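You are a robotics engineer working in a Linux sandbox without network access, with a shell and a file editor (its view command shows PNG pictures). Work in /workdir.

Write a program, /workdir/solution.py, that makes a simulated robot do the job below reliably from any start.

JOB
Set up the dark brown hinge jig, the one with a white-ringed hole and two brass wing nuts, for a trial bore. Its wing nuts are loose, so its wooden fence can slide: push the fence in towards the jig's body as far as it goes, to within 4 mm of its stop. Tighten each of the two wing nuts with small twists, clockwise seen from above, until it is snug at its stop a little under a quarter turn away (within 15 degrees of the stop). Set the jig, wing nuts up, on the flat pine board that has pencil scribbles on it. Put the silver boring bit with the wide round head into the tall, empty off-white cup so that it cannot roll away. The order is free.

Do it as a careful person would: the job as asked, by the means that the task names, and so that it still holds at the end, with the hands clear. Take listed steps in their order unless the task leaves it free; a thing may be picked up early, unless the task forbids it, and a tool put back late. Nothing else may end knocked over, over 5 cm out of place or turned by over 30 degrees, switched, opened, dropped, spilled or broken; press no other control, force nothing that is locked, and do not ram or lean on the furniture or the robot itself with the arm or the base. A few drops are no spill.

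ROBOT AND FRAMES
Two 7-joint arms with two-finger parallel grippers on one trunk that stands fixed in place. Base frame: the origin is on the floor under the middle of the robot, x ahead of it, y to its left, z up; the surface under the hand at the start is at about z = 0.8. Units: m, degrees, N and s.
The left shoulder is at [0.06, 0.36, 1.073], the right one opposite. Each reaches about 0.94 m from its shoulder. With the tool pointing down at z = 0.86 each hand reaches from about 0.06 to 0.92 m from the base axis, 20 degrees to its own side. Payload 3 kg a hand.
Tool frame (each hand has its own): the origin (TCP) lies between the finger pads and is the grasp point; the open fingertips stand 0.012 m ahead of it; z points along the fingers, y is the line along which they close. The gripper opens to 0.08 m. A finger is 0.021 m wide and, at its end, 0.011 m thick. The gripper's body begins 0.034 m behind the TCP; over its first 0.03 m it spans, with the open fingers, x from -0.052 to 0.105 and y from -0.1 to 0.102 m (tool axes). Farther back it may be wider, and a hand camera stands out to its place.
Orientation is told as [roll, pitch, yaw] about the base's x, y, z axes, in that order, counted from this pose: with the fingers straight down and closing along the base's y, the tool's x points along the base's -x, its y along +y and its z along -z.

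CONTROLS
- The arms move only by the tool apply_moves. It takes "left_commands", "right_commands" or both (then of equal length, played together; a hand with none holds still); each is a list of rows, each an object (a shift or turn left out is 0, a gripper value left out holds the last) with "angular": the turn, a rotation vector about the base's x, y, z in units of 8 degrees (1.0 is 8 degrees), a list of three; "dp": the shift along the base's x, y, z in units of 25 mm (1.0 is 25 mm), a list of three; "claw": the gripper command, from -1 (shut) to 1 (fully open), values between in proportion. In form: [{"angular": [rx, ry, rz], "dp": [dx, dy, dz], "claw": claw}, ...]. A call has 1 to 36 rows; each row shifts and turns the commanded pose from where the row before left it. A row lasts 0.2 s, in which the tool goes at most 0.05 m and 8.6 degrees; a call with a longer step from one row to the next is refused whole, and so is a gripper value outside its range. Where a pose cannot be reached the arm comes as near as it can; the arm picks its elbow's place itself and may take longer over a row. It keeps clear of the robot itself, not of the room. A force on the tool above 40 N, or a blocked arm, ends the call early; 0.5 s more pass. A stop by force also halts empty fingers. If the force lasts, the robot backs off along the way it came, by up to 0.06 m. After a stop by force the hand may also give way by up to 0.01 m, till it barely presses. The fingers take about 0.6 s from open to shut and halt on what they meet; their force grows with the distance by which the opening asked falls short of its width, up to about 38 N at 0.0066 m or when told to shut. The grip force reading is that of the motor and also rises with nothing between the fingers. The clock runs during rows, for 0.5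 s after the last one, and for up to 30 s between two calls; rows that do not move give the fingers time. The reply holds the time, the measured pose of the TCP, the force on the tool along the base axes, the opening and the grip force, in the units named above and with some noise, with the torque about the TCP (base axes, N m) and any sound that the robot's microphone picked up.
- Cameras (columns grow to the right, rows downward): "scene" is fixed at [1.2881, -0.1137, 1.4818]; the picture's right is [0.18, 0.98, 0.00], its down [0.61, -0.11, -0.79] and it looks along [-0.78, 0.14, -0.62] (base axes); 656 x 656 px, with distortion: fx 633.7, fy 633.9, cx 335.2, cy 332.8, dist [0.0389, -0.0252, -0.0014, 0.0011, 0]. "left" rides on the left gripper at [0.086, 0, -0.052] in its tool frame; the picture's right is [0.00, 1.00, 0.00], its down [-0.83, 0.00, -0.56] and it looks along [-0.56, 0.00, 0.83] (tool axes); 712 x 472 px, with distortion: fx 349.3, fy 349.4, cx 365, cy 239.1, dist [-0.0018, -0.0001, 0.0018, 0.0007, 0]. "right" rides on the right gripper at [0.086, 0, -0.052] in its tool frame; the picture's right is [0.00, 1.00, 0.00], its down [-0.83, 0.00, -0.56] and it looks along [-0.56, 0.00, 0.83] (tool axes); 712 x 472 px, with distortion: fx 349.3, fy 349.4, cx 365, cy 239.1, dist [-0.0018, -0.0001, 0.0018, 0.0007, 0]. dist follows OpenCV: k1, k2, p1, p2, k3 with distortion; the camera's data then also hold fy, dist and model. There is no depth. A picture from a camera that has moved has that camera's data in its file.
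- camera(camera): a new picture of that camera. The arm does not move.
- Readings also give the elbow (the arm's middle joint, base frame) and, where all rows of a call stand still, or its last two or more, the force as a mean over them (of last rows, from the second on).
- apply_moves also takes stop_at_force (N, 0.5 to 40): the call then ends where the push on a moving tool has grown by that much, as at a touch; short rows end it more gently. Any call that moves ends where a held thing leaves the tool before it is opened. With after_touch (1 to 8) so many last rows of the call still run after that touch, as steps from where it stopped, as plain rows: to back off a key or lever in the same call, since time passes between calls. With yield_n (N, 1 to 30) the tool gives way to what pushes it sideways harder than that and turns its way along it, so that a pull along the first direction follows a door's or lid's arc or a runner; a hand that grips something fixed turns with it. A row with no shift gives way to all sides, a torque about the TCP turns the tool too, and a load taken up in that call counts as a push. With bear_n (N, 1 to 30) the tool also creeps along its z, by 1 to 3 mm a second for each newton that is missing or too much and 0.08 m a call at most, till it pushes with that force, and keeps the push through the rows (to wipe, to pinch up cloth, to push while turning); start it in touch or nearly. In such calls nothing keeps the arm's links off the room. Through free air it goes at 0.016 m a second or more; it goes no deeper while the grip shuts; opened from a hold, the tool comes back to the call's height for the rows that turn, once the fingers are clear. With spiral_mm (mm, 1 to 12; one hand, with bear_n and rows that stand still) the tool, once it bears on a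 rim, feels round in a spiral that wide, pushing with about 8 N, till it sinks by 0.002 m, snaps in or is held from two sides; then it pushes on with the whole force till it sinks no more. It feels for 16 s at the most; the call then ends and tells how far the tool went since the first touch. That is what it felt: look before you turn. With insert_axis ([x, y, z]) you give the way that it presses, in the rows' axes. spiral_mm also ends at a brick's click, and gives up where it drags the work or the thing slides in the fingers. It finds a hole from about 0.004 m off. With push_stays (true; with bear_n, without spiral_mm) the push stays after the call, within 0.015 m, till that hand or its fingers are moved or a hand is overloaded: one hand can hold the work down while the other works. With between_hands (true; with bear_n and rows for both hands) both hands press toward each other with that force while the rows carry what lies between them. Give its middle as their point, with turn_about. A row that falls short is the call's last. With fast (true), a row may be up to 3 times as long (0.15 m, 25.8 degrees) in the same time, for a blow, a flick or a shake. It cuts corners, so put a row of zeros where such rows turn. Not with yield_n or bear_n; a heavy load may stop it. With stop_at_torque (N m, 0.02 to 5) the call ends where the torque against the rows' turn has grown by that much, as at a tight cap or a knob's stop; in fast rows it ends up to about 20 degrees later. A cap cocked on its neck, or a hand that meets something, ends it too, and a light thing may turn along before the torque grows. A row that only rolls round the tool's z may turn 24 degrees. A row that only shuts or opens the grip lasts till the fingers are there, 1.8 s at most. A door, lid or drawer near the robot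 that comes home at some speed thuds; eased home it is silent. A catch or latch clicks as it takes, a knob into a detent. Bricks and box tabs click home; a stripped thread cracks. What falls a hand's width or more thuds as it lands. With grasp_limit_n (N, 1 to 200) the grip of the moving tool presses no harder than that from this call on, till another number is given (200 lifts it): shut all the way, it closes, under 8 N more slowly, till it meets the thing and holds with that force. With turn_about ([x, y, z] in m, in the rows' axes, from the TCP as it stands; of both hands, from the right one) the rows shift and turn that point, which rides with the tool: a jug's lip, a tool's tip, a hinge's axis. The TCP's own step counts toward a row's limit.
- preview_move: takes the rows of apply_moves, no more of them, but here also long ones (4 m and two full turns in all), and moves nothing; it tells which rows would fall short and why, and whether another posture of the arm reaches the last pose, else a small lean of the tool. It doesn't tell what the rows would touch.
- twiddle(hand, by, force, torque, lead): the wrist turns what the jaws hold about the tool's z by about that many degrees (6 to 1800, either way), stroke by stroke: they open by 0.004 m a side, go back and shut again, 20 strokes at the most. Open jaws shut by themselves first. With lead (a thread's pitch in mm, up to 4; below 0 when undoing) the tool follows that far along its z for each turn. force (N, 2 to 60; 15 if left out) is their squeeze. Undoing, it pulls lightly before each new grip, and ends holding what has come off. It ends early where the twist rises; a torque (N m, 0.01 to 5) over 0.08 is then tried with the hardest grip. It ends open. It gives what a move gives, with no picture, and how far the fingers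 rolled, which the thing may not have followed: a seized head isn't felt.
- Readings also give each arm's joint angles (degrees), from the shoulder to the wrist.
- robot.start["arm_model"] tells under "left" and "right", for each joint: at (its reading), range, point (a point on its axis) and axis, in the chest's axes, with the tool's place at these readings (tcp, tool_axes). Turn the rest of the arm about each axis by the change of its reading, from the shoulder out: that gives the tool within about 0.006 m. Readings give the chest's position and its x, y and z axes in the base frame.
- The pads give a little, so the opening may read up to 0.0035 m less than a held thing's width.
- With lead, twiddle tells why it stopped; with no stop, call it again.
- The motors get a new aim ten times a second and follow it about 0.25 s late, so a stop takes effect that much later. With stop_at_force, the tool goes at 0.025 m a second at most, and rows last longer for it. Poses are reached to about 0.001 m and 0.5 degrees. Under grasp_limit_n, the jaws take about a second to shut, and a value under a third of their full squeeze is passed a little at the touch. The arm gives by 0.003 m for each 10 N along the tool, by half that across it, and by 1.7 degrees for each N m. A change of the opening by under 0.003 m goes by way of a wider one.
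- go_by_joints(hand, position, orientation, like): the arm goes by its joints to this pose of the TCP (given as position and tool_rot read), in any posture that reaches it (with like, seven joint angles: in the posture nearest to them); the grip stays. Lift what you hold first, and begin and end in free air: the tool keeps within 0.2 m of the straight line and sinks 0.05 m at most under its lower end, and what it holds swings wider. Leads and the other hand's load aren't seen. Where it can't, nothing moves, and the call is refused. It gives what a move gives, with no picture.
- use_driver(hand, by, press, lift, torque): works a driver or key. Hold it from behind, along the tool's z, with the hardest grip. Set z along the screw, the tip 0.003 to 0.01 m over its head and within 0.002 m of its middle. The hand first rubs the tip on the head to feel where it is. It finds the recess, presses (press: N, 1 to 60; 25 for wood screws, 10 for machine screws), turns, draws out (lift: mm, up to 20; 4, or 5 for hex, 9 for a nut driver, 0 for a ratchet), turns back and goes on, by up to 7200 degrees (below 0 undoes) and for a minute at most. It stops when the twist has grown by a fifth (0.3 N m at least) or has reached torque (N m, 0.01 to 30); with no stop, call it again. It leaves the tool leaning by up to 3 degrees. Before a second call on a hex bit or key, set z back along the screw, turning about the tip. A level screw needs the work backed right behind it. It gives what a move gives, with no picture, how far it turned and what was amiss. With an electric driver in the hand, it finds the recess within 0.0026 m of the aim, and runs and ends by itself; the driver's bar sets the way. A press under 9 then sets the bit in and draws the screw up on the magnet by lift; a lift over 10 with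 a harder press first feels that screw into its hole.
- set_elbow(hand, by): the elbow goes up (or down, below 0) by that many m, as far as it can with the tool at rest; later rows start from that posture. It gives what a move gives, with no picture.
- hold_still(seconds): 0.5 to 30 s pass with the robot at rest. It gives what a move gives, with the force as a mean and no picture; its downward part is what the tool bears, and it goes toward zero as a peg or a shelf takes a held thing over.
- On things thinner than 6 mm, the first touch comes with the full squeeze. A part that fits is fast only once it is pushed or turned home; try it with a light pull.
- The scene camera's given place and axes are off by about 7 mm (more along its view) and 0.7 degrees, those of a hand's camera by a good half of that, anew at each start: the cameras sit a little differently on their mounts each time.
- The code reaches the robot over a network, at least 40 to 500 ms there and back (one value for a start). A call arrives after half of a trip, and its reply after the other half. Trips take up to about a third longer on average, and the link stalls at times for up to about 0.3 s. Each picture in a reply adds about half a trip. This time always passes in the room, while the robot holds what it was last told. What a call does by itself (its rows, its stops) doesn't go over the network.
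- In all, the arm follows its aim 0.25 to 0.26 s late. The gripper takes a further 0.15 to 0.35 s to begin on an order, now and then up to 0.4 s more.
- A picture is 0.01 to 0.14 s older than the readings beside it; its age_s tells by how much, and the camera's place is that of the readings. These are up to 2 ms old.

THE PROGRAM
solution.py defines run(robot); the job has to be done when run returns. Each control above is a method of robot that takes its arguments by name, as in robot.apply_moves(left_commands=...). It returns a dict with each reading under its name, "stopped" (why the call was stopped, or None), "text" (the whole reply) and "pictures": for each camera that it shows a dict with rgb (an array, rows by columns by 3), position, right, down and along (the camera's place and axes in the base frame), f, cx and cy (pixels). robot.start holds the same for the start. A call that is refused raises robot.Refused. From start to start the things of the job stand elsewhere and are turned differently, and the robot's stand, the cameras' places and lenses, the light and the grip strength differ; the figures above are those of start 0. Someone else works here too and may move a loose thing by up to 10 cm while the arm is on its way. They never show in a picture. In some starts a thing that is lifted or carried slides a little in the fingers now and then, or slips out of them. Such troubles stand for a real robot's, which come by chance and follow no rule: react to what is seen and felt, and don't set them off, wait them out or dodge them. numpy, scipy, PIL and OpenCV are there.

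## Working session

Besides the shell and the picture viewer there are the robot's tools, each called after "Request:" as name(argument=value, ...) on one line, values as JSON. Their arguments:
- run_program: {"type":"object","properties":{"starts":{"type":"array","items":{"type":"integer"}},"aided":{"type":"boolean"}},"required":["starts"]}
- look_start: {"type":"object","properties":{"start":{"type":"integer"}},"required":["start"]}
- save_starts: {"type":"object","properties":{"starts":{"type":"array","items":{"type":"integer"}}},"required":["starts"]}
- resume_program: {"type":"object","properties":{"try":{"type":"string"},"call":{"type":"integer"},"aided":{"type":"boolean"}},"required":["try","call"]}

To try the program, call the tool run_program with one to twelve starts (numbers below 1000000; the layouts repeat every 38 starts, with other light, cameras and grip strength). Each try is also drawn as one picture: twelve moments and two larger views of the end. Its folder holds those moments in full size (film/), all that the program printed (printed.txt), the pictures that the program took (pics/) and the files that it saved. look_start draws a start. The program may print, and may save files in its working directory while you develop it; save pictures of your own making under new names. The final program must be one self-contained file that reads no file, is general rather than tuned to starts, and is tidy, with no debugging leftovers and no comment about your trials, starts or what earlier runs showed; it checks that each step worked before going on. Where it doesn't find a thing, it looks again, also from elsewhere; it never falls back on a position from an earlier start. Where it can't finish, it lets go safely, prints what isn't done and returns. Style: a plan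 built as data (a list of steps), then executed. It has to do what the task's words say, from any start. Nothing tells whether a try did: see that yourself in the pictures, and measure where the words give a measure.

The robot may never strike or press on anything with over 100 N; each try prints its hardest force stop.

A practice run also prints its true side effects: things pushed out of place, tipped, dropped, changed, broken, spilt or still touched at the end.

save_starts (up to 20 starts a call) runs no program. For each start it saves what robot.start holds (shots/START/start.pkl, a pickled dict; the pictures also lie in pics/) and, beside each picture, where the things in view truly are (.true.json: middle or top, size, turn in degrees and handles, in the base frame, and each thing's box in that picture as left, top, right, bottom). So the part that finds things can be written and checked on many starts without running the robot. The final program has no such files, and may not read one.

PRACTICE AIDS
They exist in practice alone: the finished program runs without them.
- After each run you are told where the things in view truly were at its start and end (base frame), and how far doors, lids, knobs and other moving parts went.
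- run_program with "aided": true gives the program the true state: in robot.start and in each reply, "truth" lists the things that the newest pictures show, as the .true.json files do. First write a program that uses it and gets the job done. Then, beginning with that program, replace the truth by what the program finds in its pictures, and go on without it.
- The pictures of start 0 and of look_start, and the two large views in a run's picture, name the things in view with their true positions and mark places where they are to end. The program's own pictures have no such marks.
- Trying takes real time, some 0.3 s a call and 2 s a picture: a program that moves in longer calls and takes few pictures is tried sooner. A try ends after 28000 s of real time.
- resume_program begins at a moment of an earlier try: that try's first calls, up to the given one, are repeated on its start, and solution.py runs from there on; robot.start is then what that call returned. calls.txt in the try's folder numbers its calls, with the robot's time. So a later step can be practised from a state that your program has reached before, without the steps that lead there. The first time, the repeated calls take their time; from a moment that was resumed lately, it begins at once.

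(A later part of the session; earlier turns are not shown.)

View /tmp/a.png

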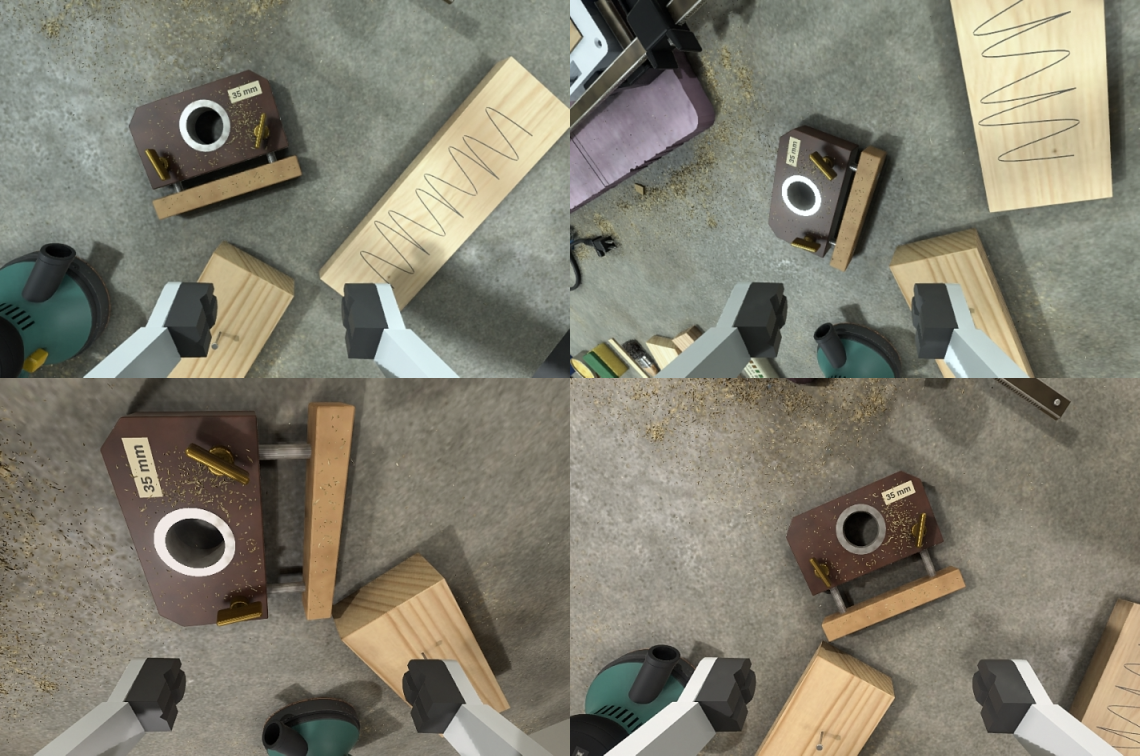

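```bash
cd /workdir && wc -l src/*.py && cat build.sh && cat src/a_head.py src/b_arm.py
```

```text
   96 src/a_head.py
  200 src/b_arm.py
  156 src/c_pic.py
  247 src/d_things.py
   80 src/e_relief.py
  168 src/f_bench.py
  393 src/g_actions.py
   56 src/h_plan.py
 1396 total
#!/bin/sh
cd /workdir
cat src/[a-h]_*.py > solution.py
[ "$1" = dev ] && cat dev/tail.py >> solution.py
python3 -c "import solution" && wc -l solution.py
"""Sets up the hinge jig for a trial bore and puts the boring bit into the cup.

The hand cameras find the things by their edges and measure a height map of the bench. Every grasp and path is
chosen against that map and the arms' reach. PLAN, at the end of the file, lists the steps and their checks.
A pose of a thing is [x, y, z, yaw, pitch, roll]; a pose of a hand is a place and a rotation matrix.
"""
import itertools
from collections import namedtuple
from functools import partial

import cv2
import numpy as np
from scipy import fft
from scipy.optimize import least_squares
from scipy.spatial.transform import Rotation

TABLE = 0.8
BOARD_TOP = TABLE + 0.019
CUP_RIM = TABLE + 0.09
TRAVEL = 0.97  # a hand moves freely from this height on
UP = np.array([0.0, 0.0, 1.0])
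LEVEL = np.array([1.0, 1.0, 0.0])

FINGERS_DOWN = np.diag([-1.0, 1.0, -1.0])
FINGERTIP, WRIST = 0.012, 0.207  # how far they are ahead of the TCP and behind it
CAMERA_AT = np.array([0.086, 0.0, -0.052])
SIGHT = np.array([-0.438, 0.0, 0.899])  # from the camera to the middle of what the fingers leave in view
CAMERA_AXES = np.array([[0.0, 1.0, 0.0], [-0.8266, 0.0, -0.5628], [-0.5628, 0.0, 0.8266]])


class Trouble(Exception):
    """An action did not go as expected."""


class Missing(Trouble):
    """A thing was not found, however it was looked for."""


# ---------------------------------------------------------------------------------------------------- geometry

def turn(yaw, pitch=0.0, roll=0.0):
    angles = np.stack(np.broadcast_arrays(yaw, pitch, roll), -1)
    return Rotation.from_euler("ZYX", angles, degrees=True).as_matrix()


def tool(yaw, pitch=0.0, roll=0.0):
    return turn(yaw, pitch, roll) @ FINGERS_DOWN


def angles_of(rot):
    """Yaw, pitch and roll of a hand."""
    return Rotation.from_matrix(rot @ FINGERS_DOWN).as_euler("ZYX", degrees=True)


def frame(pose):
    return turn(*pose[3:])


def placed(points, pose):
    """Points of a thing, from its own frame into the base frame."""
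    return np.asarray(points) @ frame(pose).T + pose[:3]


def carried(points, places, rots):
    """The same points in many poses at once."""
    return points @ np.swapaxes(rots, -1, -2) + places[..., None, :]


def at_height(place, z):
    return place[..., :3] * LEVEL + np.multiply.outer(z, UP)


def wrap(angle, period=360.0):
    return (angle + period / 2) % period - period / 2


def apart(a, b):
    """The level distance between two places."""
    return np.linalg.norm(a[..., :2] - b[..., :2], axis=-1)


def mesh(*ranges):
    """Every combination of the given values, one to a row."""
    return np.array(list(itertools.product(*ranges)), float)


def sheet(x0, x1, y0, y1, z, step=0.014):
    """Points that cover a level rectangle."""
    return mesh(np.linspace(x0, x1, int((x1 - x0) / step) + 2), np.linspace(y0, y1, int((y1 - y0) / step) + 2), [z])


def gripper_shape(opening):
    """Points on the gripper's underside, in the tool frame."""
    fingers = [(x, side * (opening / 2 + y), z) for x in (-0.009, 0.009) for side in (-1, 1)
               for y, z in ((0.0, FINGERTIP), (0.011, FINGERTIP), (0.022, -0.007), (0.028, -0.028))]
    return np.vstack([fingers, sheet(-0.03, 0.03, -0.101, 0.101, -0.034), sheet(-0.052, 0.105, -0.022, 0.022, -0.034)])


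# -------------------------------------------------------------------------------------------------------- arms

class Chain:
    """Kinematics of one arm, for many poses at once. Joint angles are in radians."""

    REST = np.radians([0, 10, 0, 110, 0, 65, -45])
    SWUNG = np.radians([-60, 0, 75, 0, 55, 0, 0])
    FOLDED = np.radians([0, -35, 0, 50, 0, -30, 0])

    def __init__(self, model, chest, chest_axes):
        axes = np.array(chest_axes).T
        self.at = np.radians(model["at"])
        self.low = np.radians(model["range"])[:, 0] + np.radians([6, 12, 6, 30, 6, 6, 6])
        self.high = np.radians(model["range"])[:, 1] - np.radians([6, 12, 6, 2, 6, 6, 6])
        self.points = np.array(model["point"]) @ axes.T + chest
        self.axes = np.array(model["axis"]) @ axes.T
        self.axes /= np.linalg.norm(self.axes, axis=1, keepdims=True)
        self.tcp = axes @ model["tcp"] + chest
        self.tool_axes = Rotation.from_matrix(axes @ np.array(model["tool_axes"]).T).as_matrix()
        self.shoulder = self.points[0]
        self.sense = np.sign(self.axes[0, 2])

    def forward(self, joints):
        rot, shift = np.tile(np.eye(3), (len(joints), 1, 1)), np.zeros((len(joints), 3))
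        points, axes = [], []
        for j in range(7):
            points.append(rot @ self.points[j] + shift)
            axes.append(rot @ self.axes[j])
            cross = np.cross(np.eye(3), self.axes[j])
            angle = (joints[:, j] - self.at[j])[:, None, None]
            rot = rot @ (np.eye(3) + np.sin(angle) * cross + (1 - np.cos(angle)) * (cross @ cross))
            shift = points[-1] - rot @ self.points[j]
        return rot @ self.tcp + shift, rot @ self.tool_axes, np.stack(points, 1), np.stack(axes, 1)

    def solve(self, places, rots, joints):
        """Joint angles for the poses, starting from the given ones, and which of the poses they reach."""
        joints = np.clip(joints, self.low, self.high)
        for _ in range(35):
            tcp, rot, points, axes = self.forward(joints)
            error = np.hstack([places - tcp, 0.3 * Rotation.from_matrix(rots @ rot.transpose(0, 2, 1)).as_rotvec()])
            if np.abs(error).max() < 3e-4:
                break
            rates = np.concatenate([np.cross(axes, tcp[:, None] - points), 0.3 * axes], 2)
            pull = (rates @ error[..., None])[..., 0]
            rates *= ~((joints <= self.low) & (pull < 0) | (joints >= self.high) & (pull > 0))[..., None]
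            step = (rates @ np.linalg.solve(rates.transpose(0, 2, 1) @ rates + 2e-4 * np.eye(6), error[..., None]))[..., 0]
            joints = np.clip(joints + step / np.maximum(1, np.abs(step).max(1, keepdims=True) / 0.3), self.low, self.high)
        return joints, (np.linalg.norm(error, axis=1) < 0.0015) & (points[:, 3, 2] > self.shoulder[2] - 0.02)

    def postures(self, places, rots):
        """Like solve, from a plain posture; the elbow swings aside only where the hand is close to the shoulder."""
        bearing = np.arctan2(places[:, 1] - self.shoulder[1], places[:, 0] - self.shoulder[0])
        yaw = np.arctan2(-rots[:, 1, 0] - rots[:, 0, 1], rots[:, 1, 1] - rots[:, 0, 0])
        plain = np.tile(self.REST, (len(rots), 1))
        plain[:, 0] = self.sense * bearing
        plain[:, 6] += wrap(self.sense * (bearing - yaw) - self.REST[6], 2 * np.pi)
        joints, ok = self.solve(places, rots, plain)
        for swing in (-1, 1):
            todo = ~ok & (apart(places, self.shoulder) < 0.45)
            if todo.any():
                joints[todo], ok[todo] = self.solve(places[todo], rots[todo], plain[todo] + self.FOLDED + swing * self.SWUNG)
        return joints, ok

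    def strain(self, joints, places, rots):
        """How awkward each posture is: a swung elbow, joints near their limits, or the hand close to a shoulder."""
        room = np.minimum(joints - self.low, self.high - joints)
        cramp = np.maximum(0.31 - np.linalg.norm(places - WRIST * rots[:, :, 2] - self.shoulder, axis=1), 0)
        ends = carried(np.array([(0.105, 0, -0.05), (0, 0.1, -0.05), (0, -0.1, -0.05)]), places, rots)
        cramp += np.maximum(0.215 - apart(np.abs(ends), np.abs(self.shoulder)).min(1), 0)
        return 0.5 * np.abs(joints[:, 2]) + 3 * np.maximum(0.2 - room, 0).sum(1) + 100 * cramp


# A thing in a hand: the fingers' opening, and its origin, axes and outer points in the tool frame.
Load = namedtuple("Load", "thing width offset axes points")


class Arm:
    """One arm with its gripper and camera, and its latest readings."""

    def __init__(self, robot, hand):
        start = robot.start
        self.robot, self.hand = robot, hand
        self.side = 1 if hand == "left" else -1
        self.chain = Chain(start["arm_model"][hand], np.array(start["chest position"]), start["chest axes"])
        self.home = np.array([0.36, self.side * 0.58, 1.15])
        self.mount = np.zeros(6)  # how far the camera sits off its given place and axes
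        self.load = None
        self.read(start)

    def read(self, reply):
        self.place = np.array(reply[self.hand + "_position"])
        self.rot = tool(*reply[self.hand + "_tool_rot"][::-1])
        self.joints = np.radians(reply[self.hand + "_joint angles"])
        self.opening = reply[self.hand + "_opening"]
        self.stopped = reply.get("stopped")

    def holds(self):
        return self.load is not None and self.opening > self.load.width - 0.005

    def effort(self, *poses, from_here=False):
        """For many ways at once: the joints at the first pose, and how awkward it is to go through the poses in turn."""
        count = max(max(place.size // 3, rot.size // 9) for place, rot in poses)
        joints, postures, costs = np.tile(self.joints, (count, 1)), [], np.zeros(count)
        for place, rot in poses:
            pose = np.broadcast_to(place, (count, 3)), np.broadcast_to(rot, (count, 3, 3))
            joints, ok = self.chain.solve(*pose, joints) if postures or from_here else self.chain.postures(*pose)
            postures.append(joints)
            costs = np.maximum(costs, np.where(ok, self.chain.strain(joints, *pose), np.inf))
        return postures[0], costs + 0.03 * np.abs(postures[0] - self.joints).sum(1)

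    def call(self, control, **arguments):
        try:
            self.read(control(**arguments))
        except self.robot.Refused as refusal:
            raise Trouble(f"the {self.hand} arm refused a move ({refusal})") from None
        if self.load and (not self.holds() or "left the tool" in (self.stopped or "")):
            self.load = self.load._replace(width=np.inf)
            raise Trouble(f"{self.load.thing.name} slipped out of the {self.hand} hand")

    def play(self, rows, **options):
        for first in range(0, len(rows), 36):
            self.call(self.robot.apply_moves, **{self.hand + "_commands": rows[first:first + 36]}, **options)
            if self.stopped:
                break

    def glide(self, *poses, pace=0.02, swing=7.0, **options):
        """Straight lines through the poses, at most pace metres and swing degrees a row."""
        rows, place, rot = [], self.place, self.rot
        for next_place, next_rot in poses:
            shift, spin = next_place - place, Rotation.from_matrix(next_rot @ rot.T).as_rotvec(degrees=True)
            count = int(max(np.linalg.norm(shift) / pace, np.linalg.norm(spin) / swing)) + 1
            rows += [{"dp": (shift / count / 0.025).tolist(), "angular": (spin / count / 8).tolist()}] * count
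            place, rot = next_place, next_rot
        self.play(rows, **options)

    def move(self, *poses):
        """A glide through free air that has to arrive; one that ends a little off is corrected."""
        self.glide(*poses)
        if not self.stopped and np.linalg.norm(self.place - poses[-1][0]) > 0.003:
            self.glide(poses[-1])
        self.expect(poses[-1][0], 0.008)

    def feel(self, place, rot, force):
        """A slow glide that ends at the first touch. Returns how far it fell short."""
        self.glide((place, rot), pace=0.005, swing=2.5, stop_at_force=force)
        return np.linalg.norm(self.place - place)

    def creep(self, place, rot, force=6):
        """A slow glide that has to arrive without a touch."""
        if self.feel(place, rot, force) > 0.004:
            self.expect(place, 0.004)

    def expect(self, place, within):
        if self.stopped or np.linalg.norm(self.place - place) > within:
            raise Trouble(f"the {self.hand} hand did not arrive ({self.stopped or 'out of reach'})")

    def rise(self):
        z = TRAVEL + (0.06 if self.load else 0)
        if self.place[2] < z - 0.01:
            self.glide((at_height(self.place, z), self.rot))

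    def jump(self, place, rot, like=None):
        """Goes by the joints to a pose in free air, in a posture like the given one if there is one."""
        like = self.effort((place, rot))[0][0] if like is None else like
        self.rise()
        self.call(self.robot.go_by_joints, hand=self.hand, position=place.tolist(),
                  orientation=angles_of(rot)[::-1].tolist(), like=np.degrees(like).tolist())
        self.expect(place, 0.006)

    def park(self):
        if apart(self.place, self.home) > 0.1 or self.place[2] < 1.1:
            self.jump(self.home, tool(0))

    def open(self, opening):
        self.load = None
        if abs(self.opening - opening) > 0.001:
            self.play([{"claw": min(opening, 0.08) / 0.04 - 1}])

    def shut(self, least, most, what):
        """Shuts the fingers, which have to come to rest at an opening between the two given."""
        self.play([{"claw": -1.0}])
        if not least <= self.opening <= most:
            raise Trouble(f"the fingers are {1000 * self.opening:.0f} mm apart, so they do not hold {what}")

    def take(self, thing, place, rot, points):
        """Notes that the fingers hold a thing whose origin and axes are as given."""
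        offset, axes = self.rot.T @ (place - self.place), self.rot.T @ rot
        self.load = Load(thing, self.opening, offset, axes, points @ axes.T + offset)

    def let_go(self, play=0.006):
        """Opens the fingers by so much and draws them back."""
        self.open(self.opening + play)
        self.glide((self.place - 0.05 * self.rot[:, 2], self.rot), pace=0.008)
        self.rise()

    def picture(self):
        self.call(self.robot.hold_still, seconds=0.5)
        return Picture(self.robot.camera(camera=self.hand)["pictures"][self.hand], self.mount, self.opening)
```

```bash
cd /workdir && cat src/c_pic.py src/e_relief.py
```

```text
# ---------------------------------------------------------------------------------------------------- pictures

def blur(image, sigma):
    return cv2.GaussianBlur(image, (0, 0), sigma)


def box(image, size):
    return cv2.blur(image, (size, size))


def disc(radius):
    return cv2.getStructuringElement(cv2.MORPH_ELLIPSE, (2 * radius + 1,) * 2)


def sample(layer, pixels):
    values = cv2.remap(layer, pixels.reshape(-1, pixels.shape[-2], 2).astype(np.float32), None, cv2.INTER_LINEAR)
    return values.reshape(pixels.shape[:-1] + layer.shape[2:])


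def edge_field(tones, clear, axes):
    """For each cell: the cosine and sine of twice the direction of the edge there, and the edge's strength."""
    du, dv = np.gradient(tones * np.float32([1, 2, 2]), axis=axes)
    uu, uv, vv = (du * du).sum(2), (du * dv).sum(2), (dv * dv).sum(2)
    scale = clear / (uu + vv + 12 * np.median((uu + vv)[clear] if clear.any() else 1) + 1e-9)
    return np.dstack([(vv - uu) * scale, -2 * uv * scale, (uu + vv) * scale]).astype(np.float32)


class Grid:
    """Square cells on a level plane: rows run along the base's x, columns along its y."""

    def __init__(self, centre, half_x, half_y, cell):
        self.cell = cell
        self.shape = (2 * round(half_x / cell) + 1, 2 * round(half_y / cell) + 1)
        self.corner = np.array(centre[:2]) - cell * (np.array(self.shape) // 2)

    def places(self, cells, z):
        xy = self.corner + self.cell * np.asarray(cells)
        return np.concatenate([xy, np.full(xy.shape[:-1] + (1,), z)], -1)

    def plane(self):
        return self.places(np.moveaxis(np.indices(self.shape), 0, -1), TABLE)

    def index(self, places):
        cells = np.rint((places[..., :2] - self.corner) / self.cell).astype(int)
        return np.clip(cells[..., 0], 0, self.shape[0] - 1), np.clip(cells[..., 1], 0, self.shape[1] - 1)


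WORKSPACE = Grid((0.62, -0.03), 0.46, 0.79, 0.003)


class Picture:
    """A hand camera's picture without its lens distortion.

    tones holds brightness, redness and yellowness as logarithms, measured from the picture's usual (the table's).
    clear is 1 where the picture shows the bench as it is now.
    """

    def __init__(self, data, mount, opening):
        self.mount = mount
        self.lens = np.array([[data["f"], 0, data["cx"]], [0, data.get("fy", data["f"]), data["cy"]], [0, 0, 1]])
        self.place = np.array(data["position"], float)
        self.axes = Rotation.from_matrix(np.array([data["right"], data["down"], data["along"]]).T).as_matrix()
        rgb = np.ascontiguousarray(data["rgb"], np.uint8)
        maps = cv2.initUndistortRectifyMap(self.lens, np.array(data.get("dist", np.zeros(5)), float), None, self.lens,
                                           rgb.shape[1::-1], cv2.CV_32FC1)
        rgb = cv2.remap(rgb, *maps, cv2.INTER_CUBIC, borderMode=cv2.BORDER_REPLICATE).astype(np.float32) + 8
        self.clear = np.zeros(rgb.shape[:2], np.float32)
        self.clear[4:-4, 4:-4] = 1
        for side in (-1, 1):
            finger = [(x, side * (opening / 2 + y), z) for x in (-0.015, 0.015)
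                      for y, z in ((-0.007, 0.018), (0.016, 0.018), (-0.007, -0.04), (0.034, -0.04))]
            pixels = (finger - CAMERA_AT) @ (self.lens @ CAMERA_AXES).T
            self.hide(pixels[:, :2] / pixels[:, 2:])
        red, green, blue = cv2.split(np.log(rgb))
        soft = max(1, 0.28 / (self.place[2] - TABLE))
        tones = np.dstack([blur(np.log(rgb.mean(2)), 0.8 * soft), blur(red - green, 1.3 * soft), blur(green - blue, 1.3 * soft)])
        self.tones = tones - np.median(tones[::4, ::4][self.clear[::4, ::4] > 0], axis=0)
        self.edges = edge_field(self.tones, self.clear > 0, (1, 0))

    def hide(self, pixels):
        cv2.fillConvexPoly(self.clear, cv2.convexHull(np.clip(pixels, -5000, 5000).astype(np.int32)), 0)

    def pose(self, mount=None):
        mount = self.mount if mount is None else mount
        return self.place + self.axes @ mount[:3], self.axes @ Rotation.from_rotvec(mount[3:]).as_matrix()

    def project(self, places):
        place, axes = self.pose()
        seen = (places - place.astype(places.dtype)) @ (axes @ self.lens.T).astype(places.dtype)
        return seen[..., :2] / np.maximum(seen[..., 2:], 1e-3)

    def cast(self, pixels, mount=None):
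        """Where the rays through these pixels meet the table."""
        place, axes = self.pose(mount)
        rays = np.c_[pixels, np.ones(len(pixels))] @ (axes @ np.linalg.inv(self.lens)).T
        return place + rays * ((TABLE - place[2]) / rays[:, 2:])

    def shows(self, places):
        return sample(self.clear, self.project(np.atleast_2d(places))) > 0.99

    def flat(self, layer, grid, z):
        """A layer of this picture as seen from above, were everything at the level z."""
        place, axes = self.pose()
        to_room = np.c_[[0, grid.cell, 0], [grid.cell, 0, 0], np.r_[grid.corner, z] - place]
        return cv2.warpPerspective(layer, self.lens @ axes.T @ to_room, grid.shape[::-1],
                                   flags=cv2.INTER_LINEAR | cv2.WARP_INVERSE_MAP)

    def softened(self, grid):
        """The tones, blurred to suit the grid's cells, with clear as a fourth layer."""
        sigma = 0.33 * grid.cell * self.lens[0, 0] / (self.place[2] - TABLE)
        return np.dstack([blur(self.tones, sigma), cv2.erode(self.clear, disc(round(3 * sigma) + 1))])


def table_matches(a, b):
    """Pixels of two pictures that show the same spots of the table's grain."""
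    middle = np.array([[a.lens[0, 2], 200.0]])
    grid = Grid((a.cast(middle)[0] + b.cast(middle)[0]) / 2, 0.27, 0.33, 0.0012)
    half, reach, grains, both = 15, 16, [], np.ones(grid.shape, np.float32)
    for picture in (a, b):
        light = picture.flat(picture.tones, grid, TABLE)[..., 0]
        detail = light - blur(light, 3)
        grains.append(detail / np.sqrt(blur(detail * detail, 6) + 1e-5))
        both *= picture.flat(picture.clear, grid, TABLE)
    both = cv2.erode(both, np.ones((2 * half + 13,) * 2)) > 0.99
    spots, shifts, edge = [], [], half + reach
    for row, col in itertools.product(*(range(edge, size - edge, 27) for size in grid.shape)):
        if not both[row, col]:
            continue
        fit = cv2.matchTemplate(grains[1][row - edge:row + edge + 1, col - edge:col + edge + 1],
                                grains[0][row - half:row + half + 1, col - half:col + half + 1], cv2.TM_CCOEFF_NORMED)
        i, j = np.unravel_index(fit.argmax(), fit.shape)
        if min(i, j) > 0 and max(i, j) < 2 * reach:
            best, peaks = fit[i, j], ((i, fit[i - 1:i + 2, j].copy()), (j, fit[i, j - 1:j + 2].copy()))
            fit[max(i - 3, 0):i + 4, max(j - 3, 0):j + 4] = 0
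            if best > max(0.35, 1.4 * fit.max()):
                spots.append((row, col))
                shifts.append([k - reach + (v[0] - v[2]) / (2 * (v[0] + v[2] - 2 * v[1]) - 1e-9) for k, v in peaks])
    spots, shifts = np.reshape(spots, (-1, 2)), np.reshape(shifts, (-1, 2))
    return a.project(grid.places(spots, TABLE)), b.project(grid.places(spots + shifts, TABLE))


def fit_mount(pictures, mount):
    """The shift and turn of a hand camera under which its pictures agree on the table's grain."""
    matches = [(a, b, *table_matches(a, b)) for a, b in itertools.combinations(pictures, 2) if apart(a.place, b.place) < 0.45]
    spread = np.array([0.003] * 3 + [0.006] * 3)

    def misfit(guess):
        gaps = [(a.cast(one, guess) - b.cast(two, guess))[:, :2] for a, b, one, two in matches]
        return 1000 * np.concatenate(gaps + [np.zeros((0, 2))])

    for scale, power in ((4.0, 0.5), (1.5, 0.75), (0.6, 1), (0.5, 1)):
        weights = (1 + (misfit(mount) ** 2).sum(1, keepdims=True) / scale ** 2) ** -power
        mount = least_squares(lambda guess: np.r_[(weights * misfit(guess)).ravel(), guess / spread], mount, x_scale=spread).x
    return mount


# ------------------------------------------------------------------------------------------------------ relief

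def smoothed(costs, jump, step):
    """Sums the costs of each level along rows and columns, with a price on each change of level."""
    total = np.zeros_like(costs)
    for lines, out in ((costs, total), (costs.swapaxes(0, 1), total.swapaxes(0, 1))):
        for order in (range(len(lines)), reversed(range(len(lines)))):
            run = np.zeros_like(lines[0])
            for i in order:
                best = np.minimum(run, jump)
                best[:, 1:] = np.minimum(best[:, 1:], run[:, :-1] + step)
                best[:, :-1] = np.minimum(best[:, :-1], run[:, 1:] + step)
                run = lines[i] + best
                run -= run.min(1, keepdims=True)
                out[i] += run
    return total


def measure_heights(pictures):
    """For each cell of the workspace, the level at which the pictures agree best; 0 beyond the table's edge."""
    levels, costs = np.float32(TABLE + np.arange(0, 0.108, 0.004)), []
    views = [picture.softened(WORKSPACE) for picture in pictures]
    for z in levels:
        sums = np.zeros((5,) + WORKSPACE.shape, np.float32)
        for picture, layers in zip(pictures, views):
            light, red, yellow, clear = cv2.split(picture.flat(layers, WORKSPACE, z))
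            clear, detail = np.float32(clear > 0.99), light - box(light, 5)
            grain, tone = clear * detail / np.sqrt(box(detail * detail, 5) + 1e-4), clear * (light + 2 * (red + yellow))
            for total, part in zip(sums, (clear, grain, grain * grain, tone, tone * tone)):
                total += part
        count, grains, grain_squares, tones, tone_squares = sums
        agree = box(grains * grains - grain_squares, 5) / (box(count * (count - 1), 5) + 2)
        differ = np.sqrt(np.maximum(tone_squares - tones * tones / np.maximum(count, 1), 0) / np.maximum(count - 1, 1))
        costs.append(np.where(count > 1, 0.7 * np.minimum(box(differ, 3), 0.6) - agree, 0.14))
    costs[0] -= 0.05
    heights = levels[smoothed(np.dstack(costs), 1.2, 0.2).argmin(2)]
    bare = np.uint8((heights == levels[0]) & (box(costs[0], 5) < -0.3))
    bare = cv2.morphologyEx(bare, cv2.MORPH_OPEN, disc(4), borderType=cv2.BORDER_CONSTANT, borderValue=0)
    bare[len(bare) // 3:] = 1
    table = cv2.fillConvexPoly(np.zeros_like(bare), cv2.convexHull(cv2.findNonZero(bare)), 1)
    return heights * cv2.erode(table, disc(5))


def stamped(points, reach):
    """A map of the highest of the points within so many cells."""
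    tops = np.zeros(WORKSPACE.shape, np.float32)
    np.maximum.at(tops, WORKSPACE.index(points), points[:, 2])
    return cv2.dilate(tops, disc(reach))


class Relief:
    """The obstacles on the bench: the measured heights, less the thing at these points that is being worked on.

    wide adds a margin all round, and on top of whatever is tall enough to carry parts too thin to be measured.
    """

    def __init__(self, heights, own):
        self.tight = np.where(heights <= stamped(own, 5) + 0.012, np.minimum(heights, np.float32(TABLE)), heights)
        self.tight = cv2.medianBlur(self.tight, 3)
        raised = np.where(self.tight > TABLE + 0.03, np.maximum(self.tight + 0.008, TABLE + 0.068), self.tight)
        self.wide = cv2.dilate(raised, disc(6))

    def hits(self, points):
        """How many points of each set run into something."""
        return (self.tight[WORKSPACE.index(points)] > points[..., 2]).sum(-1)

    def clash(self, points):
        """Like hits, and near misses count a little."""
        return self.hits(points) + 0.1 * (self.wide[WORKSPACE.index(points)] > points[..., 2]).sum(-1)

    def uneven(self, places, half):
        """How much of the square round each place is anything but bare table."""
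        cells = WORKSPACE.index(places[:, None] + sheet(-half, half, -half, half, 0.0))
        return (np.abs(self.tight[cells] - TABLE) > 0.006).mean(-1)

    def needs(self, points):
        """By how much each set of points has to be raised to clear everything."""
        return (self.wide[WORKSPACE.index(points)] - points[..., 2]).max(-1)
```

```bash
cd /workdir && cat src/f_bench.py src/h_plan.py dev/tail.py
```

```text
# ------------------------------------------------------------------------------------------------------- bench

# A thing's pose and the close pictures that it was measured in.
Sight = namedtuple("Sight", "pose pictures")


class Bench:
    """The two arms, and what their cameras have seen."""

    # The left camera's x and y, and its hand's yaw and pitch; the right hand mirrors them.
    SURVEYS = ([(0.34, 0.08, 0, 26), (0.56, 0.1, -25, 8), (0.58, 0.38, 0, 5),
                (0.36, 0.36, -20, 32), (0.46, 0.62, 15, 25), (0.32, 0.62, 0, 30)],
               [(0.56, 0.02, -10, 8), (0.42, 0.16, -20, 36), (0.58, 0.26, 10, 5),
                (0.54, 0.54, 0, 15), (0.32, 0.48, -30, 30), (0.38, 0.7, 20, 32)])

    def __init__(self, robot):
        self.arms = [Arm(robot, "left"), Arm(robot, "right")]
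        self.surveys = itertools.cycle(self.SURVEYS)
        self.pictures, self.heights = [], None
        self.sights = {}  # the things that are undisturbed since they were seen
        self.hunches = {}  # the pose that each thing seen so far should have now
        self.chosen, self.blamed = [], []  # the options taken in this attempt, and in those that failed

    def other(self, arm):
        return self.arms[arm is self.arms[0]]

    def holder(self):
        return next(arm for arm in self.arms if arm.load)

    def cheapest(self, costs, what):
        """The index of the best option. One that was taken in a failed attempt counts as worse."""
        costs = np.array(costs)
        if not np.isfinite(costs.min()):
            raise Trouble(f"no hand reaches {what}")
        for choice, k in self.blamed:
            if choice == (what, costs.shape):
                costs[k] += 0.7
        k = np.unravel_index(costs.argmin(), costs.shape)
        self.chosen.append(((what, costs.shape), k))
        return k

    def relief(self, own=np.zeros((0, 3))):
        if self.heights is None:
            self.heights = measure_heights(self.pictures)
        if CUP.name not in self.hunches:
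            return Relief(self.heights, own)
        return Relief(np.maximum(self.heights, stamped(placed(outline(CUP), self.hunches[CUP.name]), 2)), own)

    def survey(self):
        """Pictures of the whole bench, in place of all earlier ones; they also tell how each camera sits."""
        views, self.pictures, self.heights = next(self.surveys), [], None
        for arm in self.arms:
            if self.other(arm).load:
                continue
            self.other(arm).park()
            rots = [tool(arm.side * yaw, pitch) for _, _, yaw, pitch in views]
            places = [(x, arm.side * y, 1.2) - rot @ CAMERA_AT for (x, y, _, _), rot in zip(views, rots)]
            pictures = []
            for place, rot in zip(places, rots):
                arm.jump(place, rot)
                pictures.append(arm.picture())
            arm.mount[:] = fit_mount(pictures, arm.mount.copy())
            self.pictures += pictures

    def look_at(self, target):
        """Three close pictures of a place, from different sides."""
        arm = min(self.arms, key=lambda one: apart(one.chain.shoulder, target) - bool(one.load))
        self.other(arm).park()
        rots = tool(*mesh(range(0, 360, 30), (-5, 10, 26, 42, 56), (-18, 0, 18)).T)
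        rays = rots @ SIGHT
        places = target - 0.28 * rays - rots @ CAMERA_AT
        joints, costs = arm.effort((places, rots))
        costs += np.where(places[:, 2] > TRAVEL + (0.06 if arm.load else 0), 6 * (1 + rays[:, 2]), np.inf)
        pictures = []
        for _ in range(3):
            k = self.cheapest(costs + 0.15 * np.abs(joints - arm.joints).sum(1), "a view of it")
            arm.jump(places[k], rots[k], joints[k])
            pictures.append(arm.picture())
            costs += 10 * np.maximum(0.42 - np.linalg.norm(rays - rays[k], axis=1), 0)
        return pictures

    def guesses(self, thing):
        """Poses worth a close look: where the thing should be, then whatever is like it, in new surveys if need be."""
        if thing.name in self.hunches:
            yield self.hunches[thing.name]
        for attempt in range(3):
            if attempt or thing.name in self.hunches or not self.pictures:
                self.survey()
            found = []
            for pose, score in candidates(thing, self.pictures, WORKSPACE):
                if score > 0.7 * thing.least and len(found) < 3 and all(apart(pose, one) > 0.12 for one in found):
                    found.append(pose)
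            yield from found

    def find(self, thing):
        """The sight of a thing; it is looked for unless it is undisturbed since it was last seen."""
        if thing.name in self.sights:
            return self.sights[thing.name]
        for guess in self.guesses(thing):
            for _ in range(2):
                pictures = self.look_at(placed(outline(thing), guess).mean(0))
                pose = recognise(thing, pictures, guess)
                if pose is None:
                    break
                if apart(pose, guess) > 0.015:
                    self.forget(thing, guess, pose)
                if apart(pose, guess) < 0.06:
                    self.pictures, self.heights = self.pictures[:12] + (self.pictures[12:] + pictures)[-18:], None
                    return self.note(thing, pose, pictures)
                guess = pose
        raise Missing(f"{thing.name} is nowhere to be seen")

    def note(self, thing, pose, pictures):
        self.hunches[thing.name], self.sights[thing.name] = pose, Sight(pose, pictures)
        return self.sights[thing.name]

    def forget(self, thing, *poses):
        """Blanks the thing out of the pictures so far, at each of these poses."""
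        points = 1.1 * (jig_bulk(0.02) if thing is JIG else outline(thing))
        for picture, pose in itertools.product(self.pictures, poses):
            places = placed(points, pose)
            places = np.vstack([places, at_height(places, TABLE)])
            if picture.shows(places).any():
                picture.hide(picture.project(places))

    def disturb(self, thing, place=None, yaw=None):
        """Notes that a thing may have moved, and to about where."""
        self.sights.pop(thing.name, None)
        if place is not None:
            before = self.hunches[thing.name]
            self.hunches[thing.name] = np.r_[place, before[3] if yaw is None else yaw, before[4:]]
            self.forget(thing, before, self.hunches[thing.name])

    def glance(self, arm, thing):
        """The thing's pose in one more picture from where the hand is, or None if it is not where it was seen."""
        known = self.sights[thing.name].pose
        pose, score = refine(thing, known, [arm.picture()])
        if score > thing.least - 0.1 and apart(pose, known) < 0.008:
            return pose
        self.disturb(thing)
        return None

    def confirm(self, arm, thing):
        """Like glance, for an action that has to start anew if the thing has moved."""
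        pose = self.glance(arm, thing)
        if pose is None:
            raise Trouble(f"{thing.name} is no longer where it was seen")
        return pose

    def board_moved(self, holder):
        """Has the free hand look at the board from the side, past the one that holds the jig above it."""
        arm, known = self.other(holder), self.sights[BOARD.name].pose
        away = (arm.home - known[:3]) * LEVEL / apart(arm.home, known)
        rot = tool(np.degrees(np.arctan2(-away[1], -away[0])), -22)
        arm.jump(known[:3] - 0.58 * rot @ SIGHT - rot @ CAMERA_AT, rot)
        picture = arm.picture()
        hand = np.vstack([gripper_shape(holder.opening)[16:], gripper_shape(holder.opening)[16:] - 0.12 * UP])
        for points in (holder.load.points, hand):
            picture.hide(picture.project(carried(points, holder.place, holder.rot)))
        here, score = refine(BOARD, known, [picture])
        pose = here if score > BOARD.least else recognise(BOARD, [picture], known)
        if pose is None or apart(pose, known) < 0.012 and abs(wrap(pose[3] - known[3], 180)) < 6:
            return False
        self.forget(BOARD, known, pose)
        self.note(BOARD, pose, [picture])
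        return True


# -------------------------------------------------------------------------------------------------------- plan

Step = namedtuple("Step", "goal actions checks")

PLAN = [
    Step("the boring bit is in the cup", [pick_up_bit, hand_over_bit, lower_bit_into_cup], [bit_is_in_cup]),
    Step("the jig is on the board with its fence in", [slide_jig_clear, push_fence_in, set_jig_on_board],
         [fence_is_in, jig_is_on_board]),
    Step("the first wing nut is snug", [partial(tighten, WINGS[0])], [partial(is_snug, WINGS[0])]),
    Step("the second wing nut is snug", [partial(tighten, WINGS[1])], [partial(is_snug, WINGS[1])]),
]
ATTEMPTS = 5


def survived(action, bench):
    try:
        action(bench)
        return True
    except Trouble as trouble:
        print(f"Setback: {trouble}.")
        return False


def achieve(step, bench):
    """Does a step's actions, again if need be, until its checks hold. Returns whether they do."""
    bench.chosen = []
    for attempt in range(ATTEMPTS + 1):
        try:
            if all(check(bench) for check in step.checks):
                return True
            bench.blamed, bench.chosen = bench.blamed + bench.chosen * bool(attempt), []
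            if attempt < ATTEMPTS:
                for action in step.actions:
                    action(bench)
        except Trouble as trouble:
            print(f"Setback: {trouble}.")
            survived(free_hands, bench)
            if isinstance(trouble, Missing):
                break
    return False


def run(robot):
    bench = Bench(robot)
    for step in PLAN:
        achieve(step, bench)
    bench.disturb(CUP)
    undone = [step.goal for step in PLAN if not achieve(step, bench)]
    for arm in bench.arms:
        survived(lambda _: arm.park(), bench)
    for goal in undone:
        print(f"Not done: {goal}.")
    if not undone:
        print("Done: " + "; ".join(step.goal for step in PLAN) + ".")


# ---- development tail: logging only
import pickle as _pickle, time as _time
_T={}; _LOG=[]; _N={JIG.name:'hinge boring jig',BOARD.name:'pencil-marked pine board',CUP.name:'mixing cup',BIT.name:'hinge cup bit'}
_now=[0.0]; _full=open('full.txt','w')
def _p(*a,loud=False):
    print('%.0f'%_now[0],*a,file=_full,flush=True)
    if loud: print('%.0f'%_now[0],*a)
class _Spy:
    def __init__(s,r): s.r=r; s.start=r.start; s.Refused=r.Refused; s.n=0; s.note(r.start)
    def note(s,rep):
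        _now[0]=rep.get('time',_now[0])
        for t in rep.get('truth',None) or []:
            o=_T.get(t['name'])
            if o and 'size' in t and t['name'] not in('battery pack','pine scrap','corner block') and np.linalg.norm(np.subtract(o['centre'],t['centre']))>.004: _p('  truth',t['name'],o['centre'],o.get('yaw'),'->',t['centre'],t.get('yaw'),t.get('tilt'))
            _T[t['name']]=t
    def __getattr__(s,name):
        def f(**k):
            s.n+=1; rep=getattr(s.r,name)(**k); s.note(rep)
            if name=='camera':
                d=dict(rep['pictures'][k['camera']]); del d['rgb']; _LOG.append(dict(hand=k['camera'],pic=d,truth=dict(_T),call=s.n,opening=s.last[k['camera']+'_opening']))
            else:
                s.last=rep; h=k.get('hand') or ('left' if 'left_commands' in k else 'right')
                if name!='hold_still': _p('   #%d'%s.n,name[:5],h[0],len(k.get(h+'_commands',[])),{a:b for a,b in k.items() if a in('stop_at_force','bear_n')} or '',rep[h+'_position'],rep[h+'_tool_rot'],'F',rep[h+'_ft_force'],'o',rep[h+'_opening'],(rep.get('stopped') or '')[:70])
            return rep
        return f
def _true(thing):
    t=_T.get(_N[thing.name])
    if not t: return None
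    c=np.array(t['centre'])
    if thing is BIT: c=c+turn(t['yaw'])@[-.0275,0,0]
    return np.r_[c[:2],t['foot_top_z'][0]+(.016 if thing is BIT else 0),t['yaw'],0,0]
def _err(thing,pose):
    t=_true(thing)
    return '' if t is None or pose is None else 'err %s %.1f'%(np.round((pose[:3]-t[:3])*1000,1),0 if thing is CUP else wrap(pose[3]-t[3],180 if thing is BOARD else 360))
_recognise=recognise
def recognise(thing,pictures,near):
    pose=_recognise(thing,pictures,near)
    for l in _LOG[-len(pictures):]: l['tag']=thing.name; l['pose']=pose
    x=''
    if pose is not None:
        x='%.2f %s'%(agreement(thing.edges,pose[None],pictures)[0],np.round(pose,3).tolist())
        if thing is JIG: x+=' gap %.4f wings %s'%(fence_gap(pose,pictures),[float(wing_slack(w,pose,pictures)) for w in WINGS])+' true %s'%[_T.get(n,{}).get('now') for n in('jig fence','jig left wing cam','jig right wing cam')]
        if thing is CUP: x+=' clutter %.3f'%clutter_in_cup(pose,pictures)
    _p(' see',thing.name,x,_err(thing,pose)); return pose
_refine=refine
def refine(thing,pose,pictures,rounds=14,tilt=(0,0,0)):
    out=_refine(thing,pose,pictures,rounds,tilt)
    if len(pictures)==1 and rounds==14: _p(' glance',thing.name,'%.2f moved %.1f'%(out[1],1000*apart(out[0],pose)),_err(thing,out[0])); _LOG[-1].update(tag='glance '+thing.name,pose=out[0])
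    return out
_cheapest=Bench.cheapest
def _ch(self,costs,what):
    k=_cheapest(self,costs,what)
    if what!='a view of it': _p(' choose',what,[int(i) for i in k],'of',np.shape(costs),'%.2f'%np.asarray(costs)[k],'first %.2f'%np.asarray(costs).flat[0])
    return k
Bench.cheapest=_ch
_Relief=Relief; _R=[0]
class Relief(_Relief):
    def __init__(s,h,own):
        super().__init__(h,own); _R[0]+=1
        cv2.imwrite('relief%d.png'%_R[0],np.hstack([cv2.applyColorMap(np.clip((m-.8)/.11*255,0,255).astype(np.uint8),cv2.COLORMAP_TURBO) for m in(h,s.tight)]))
def _named(f):
    def g(b):
        _p('ACTION',getattr(f,'__name__','tighten')); return f(b)
    return g
PLAN=[s._replace(actions=[_named(f) for f in s.actions]) for s in PLAN]
_init=Trouble.__init__
def _ti(self,m): _init(self,m); _p('TROUBLE',m)
Trouble.__init__=_ti
_run=run; _Bench=Bench; _B=[]
class Bench(_Bench):
    def __init__(s,r): super().__init__(r); _B.append(s)
def run(robot):
    t=_time.time()
    try: _run(_Spy(robot))
    finally:
        _pickle.dump(dict(log=_LOG,mounts={a.hand:a.mount for a in _B[0].arms}),open('log.pkl','wb')); _p('real %.0f cpu %.0f'%(_time.time()-t,_time.process_time()),loud=True)
```

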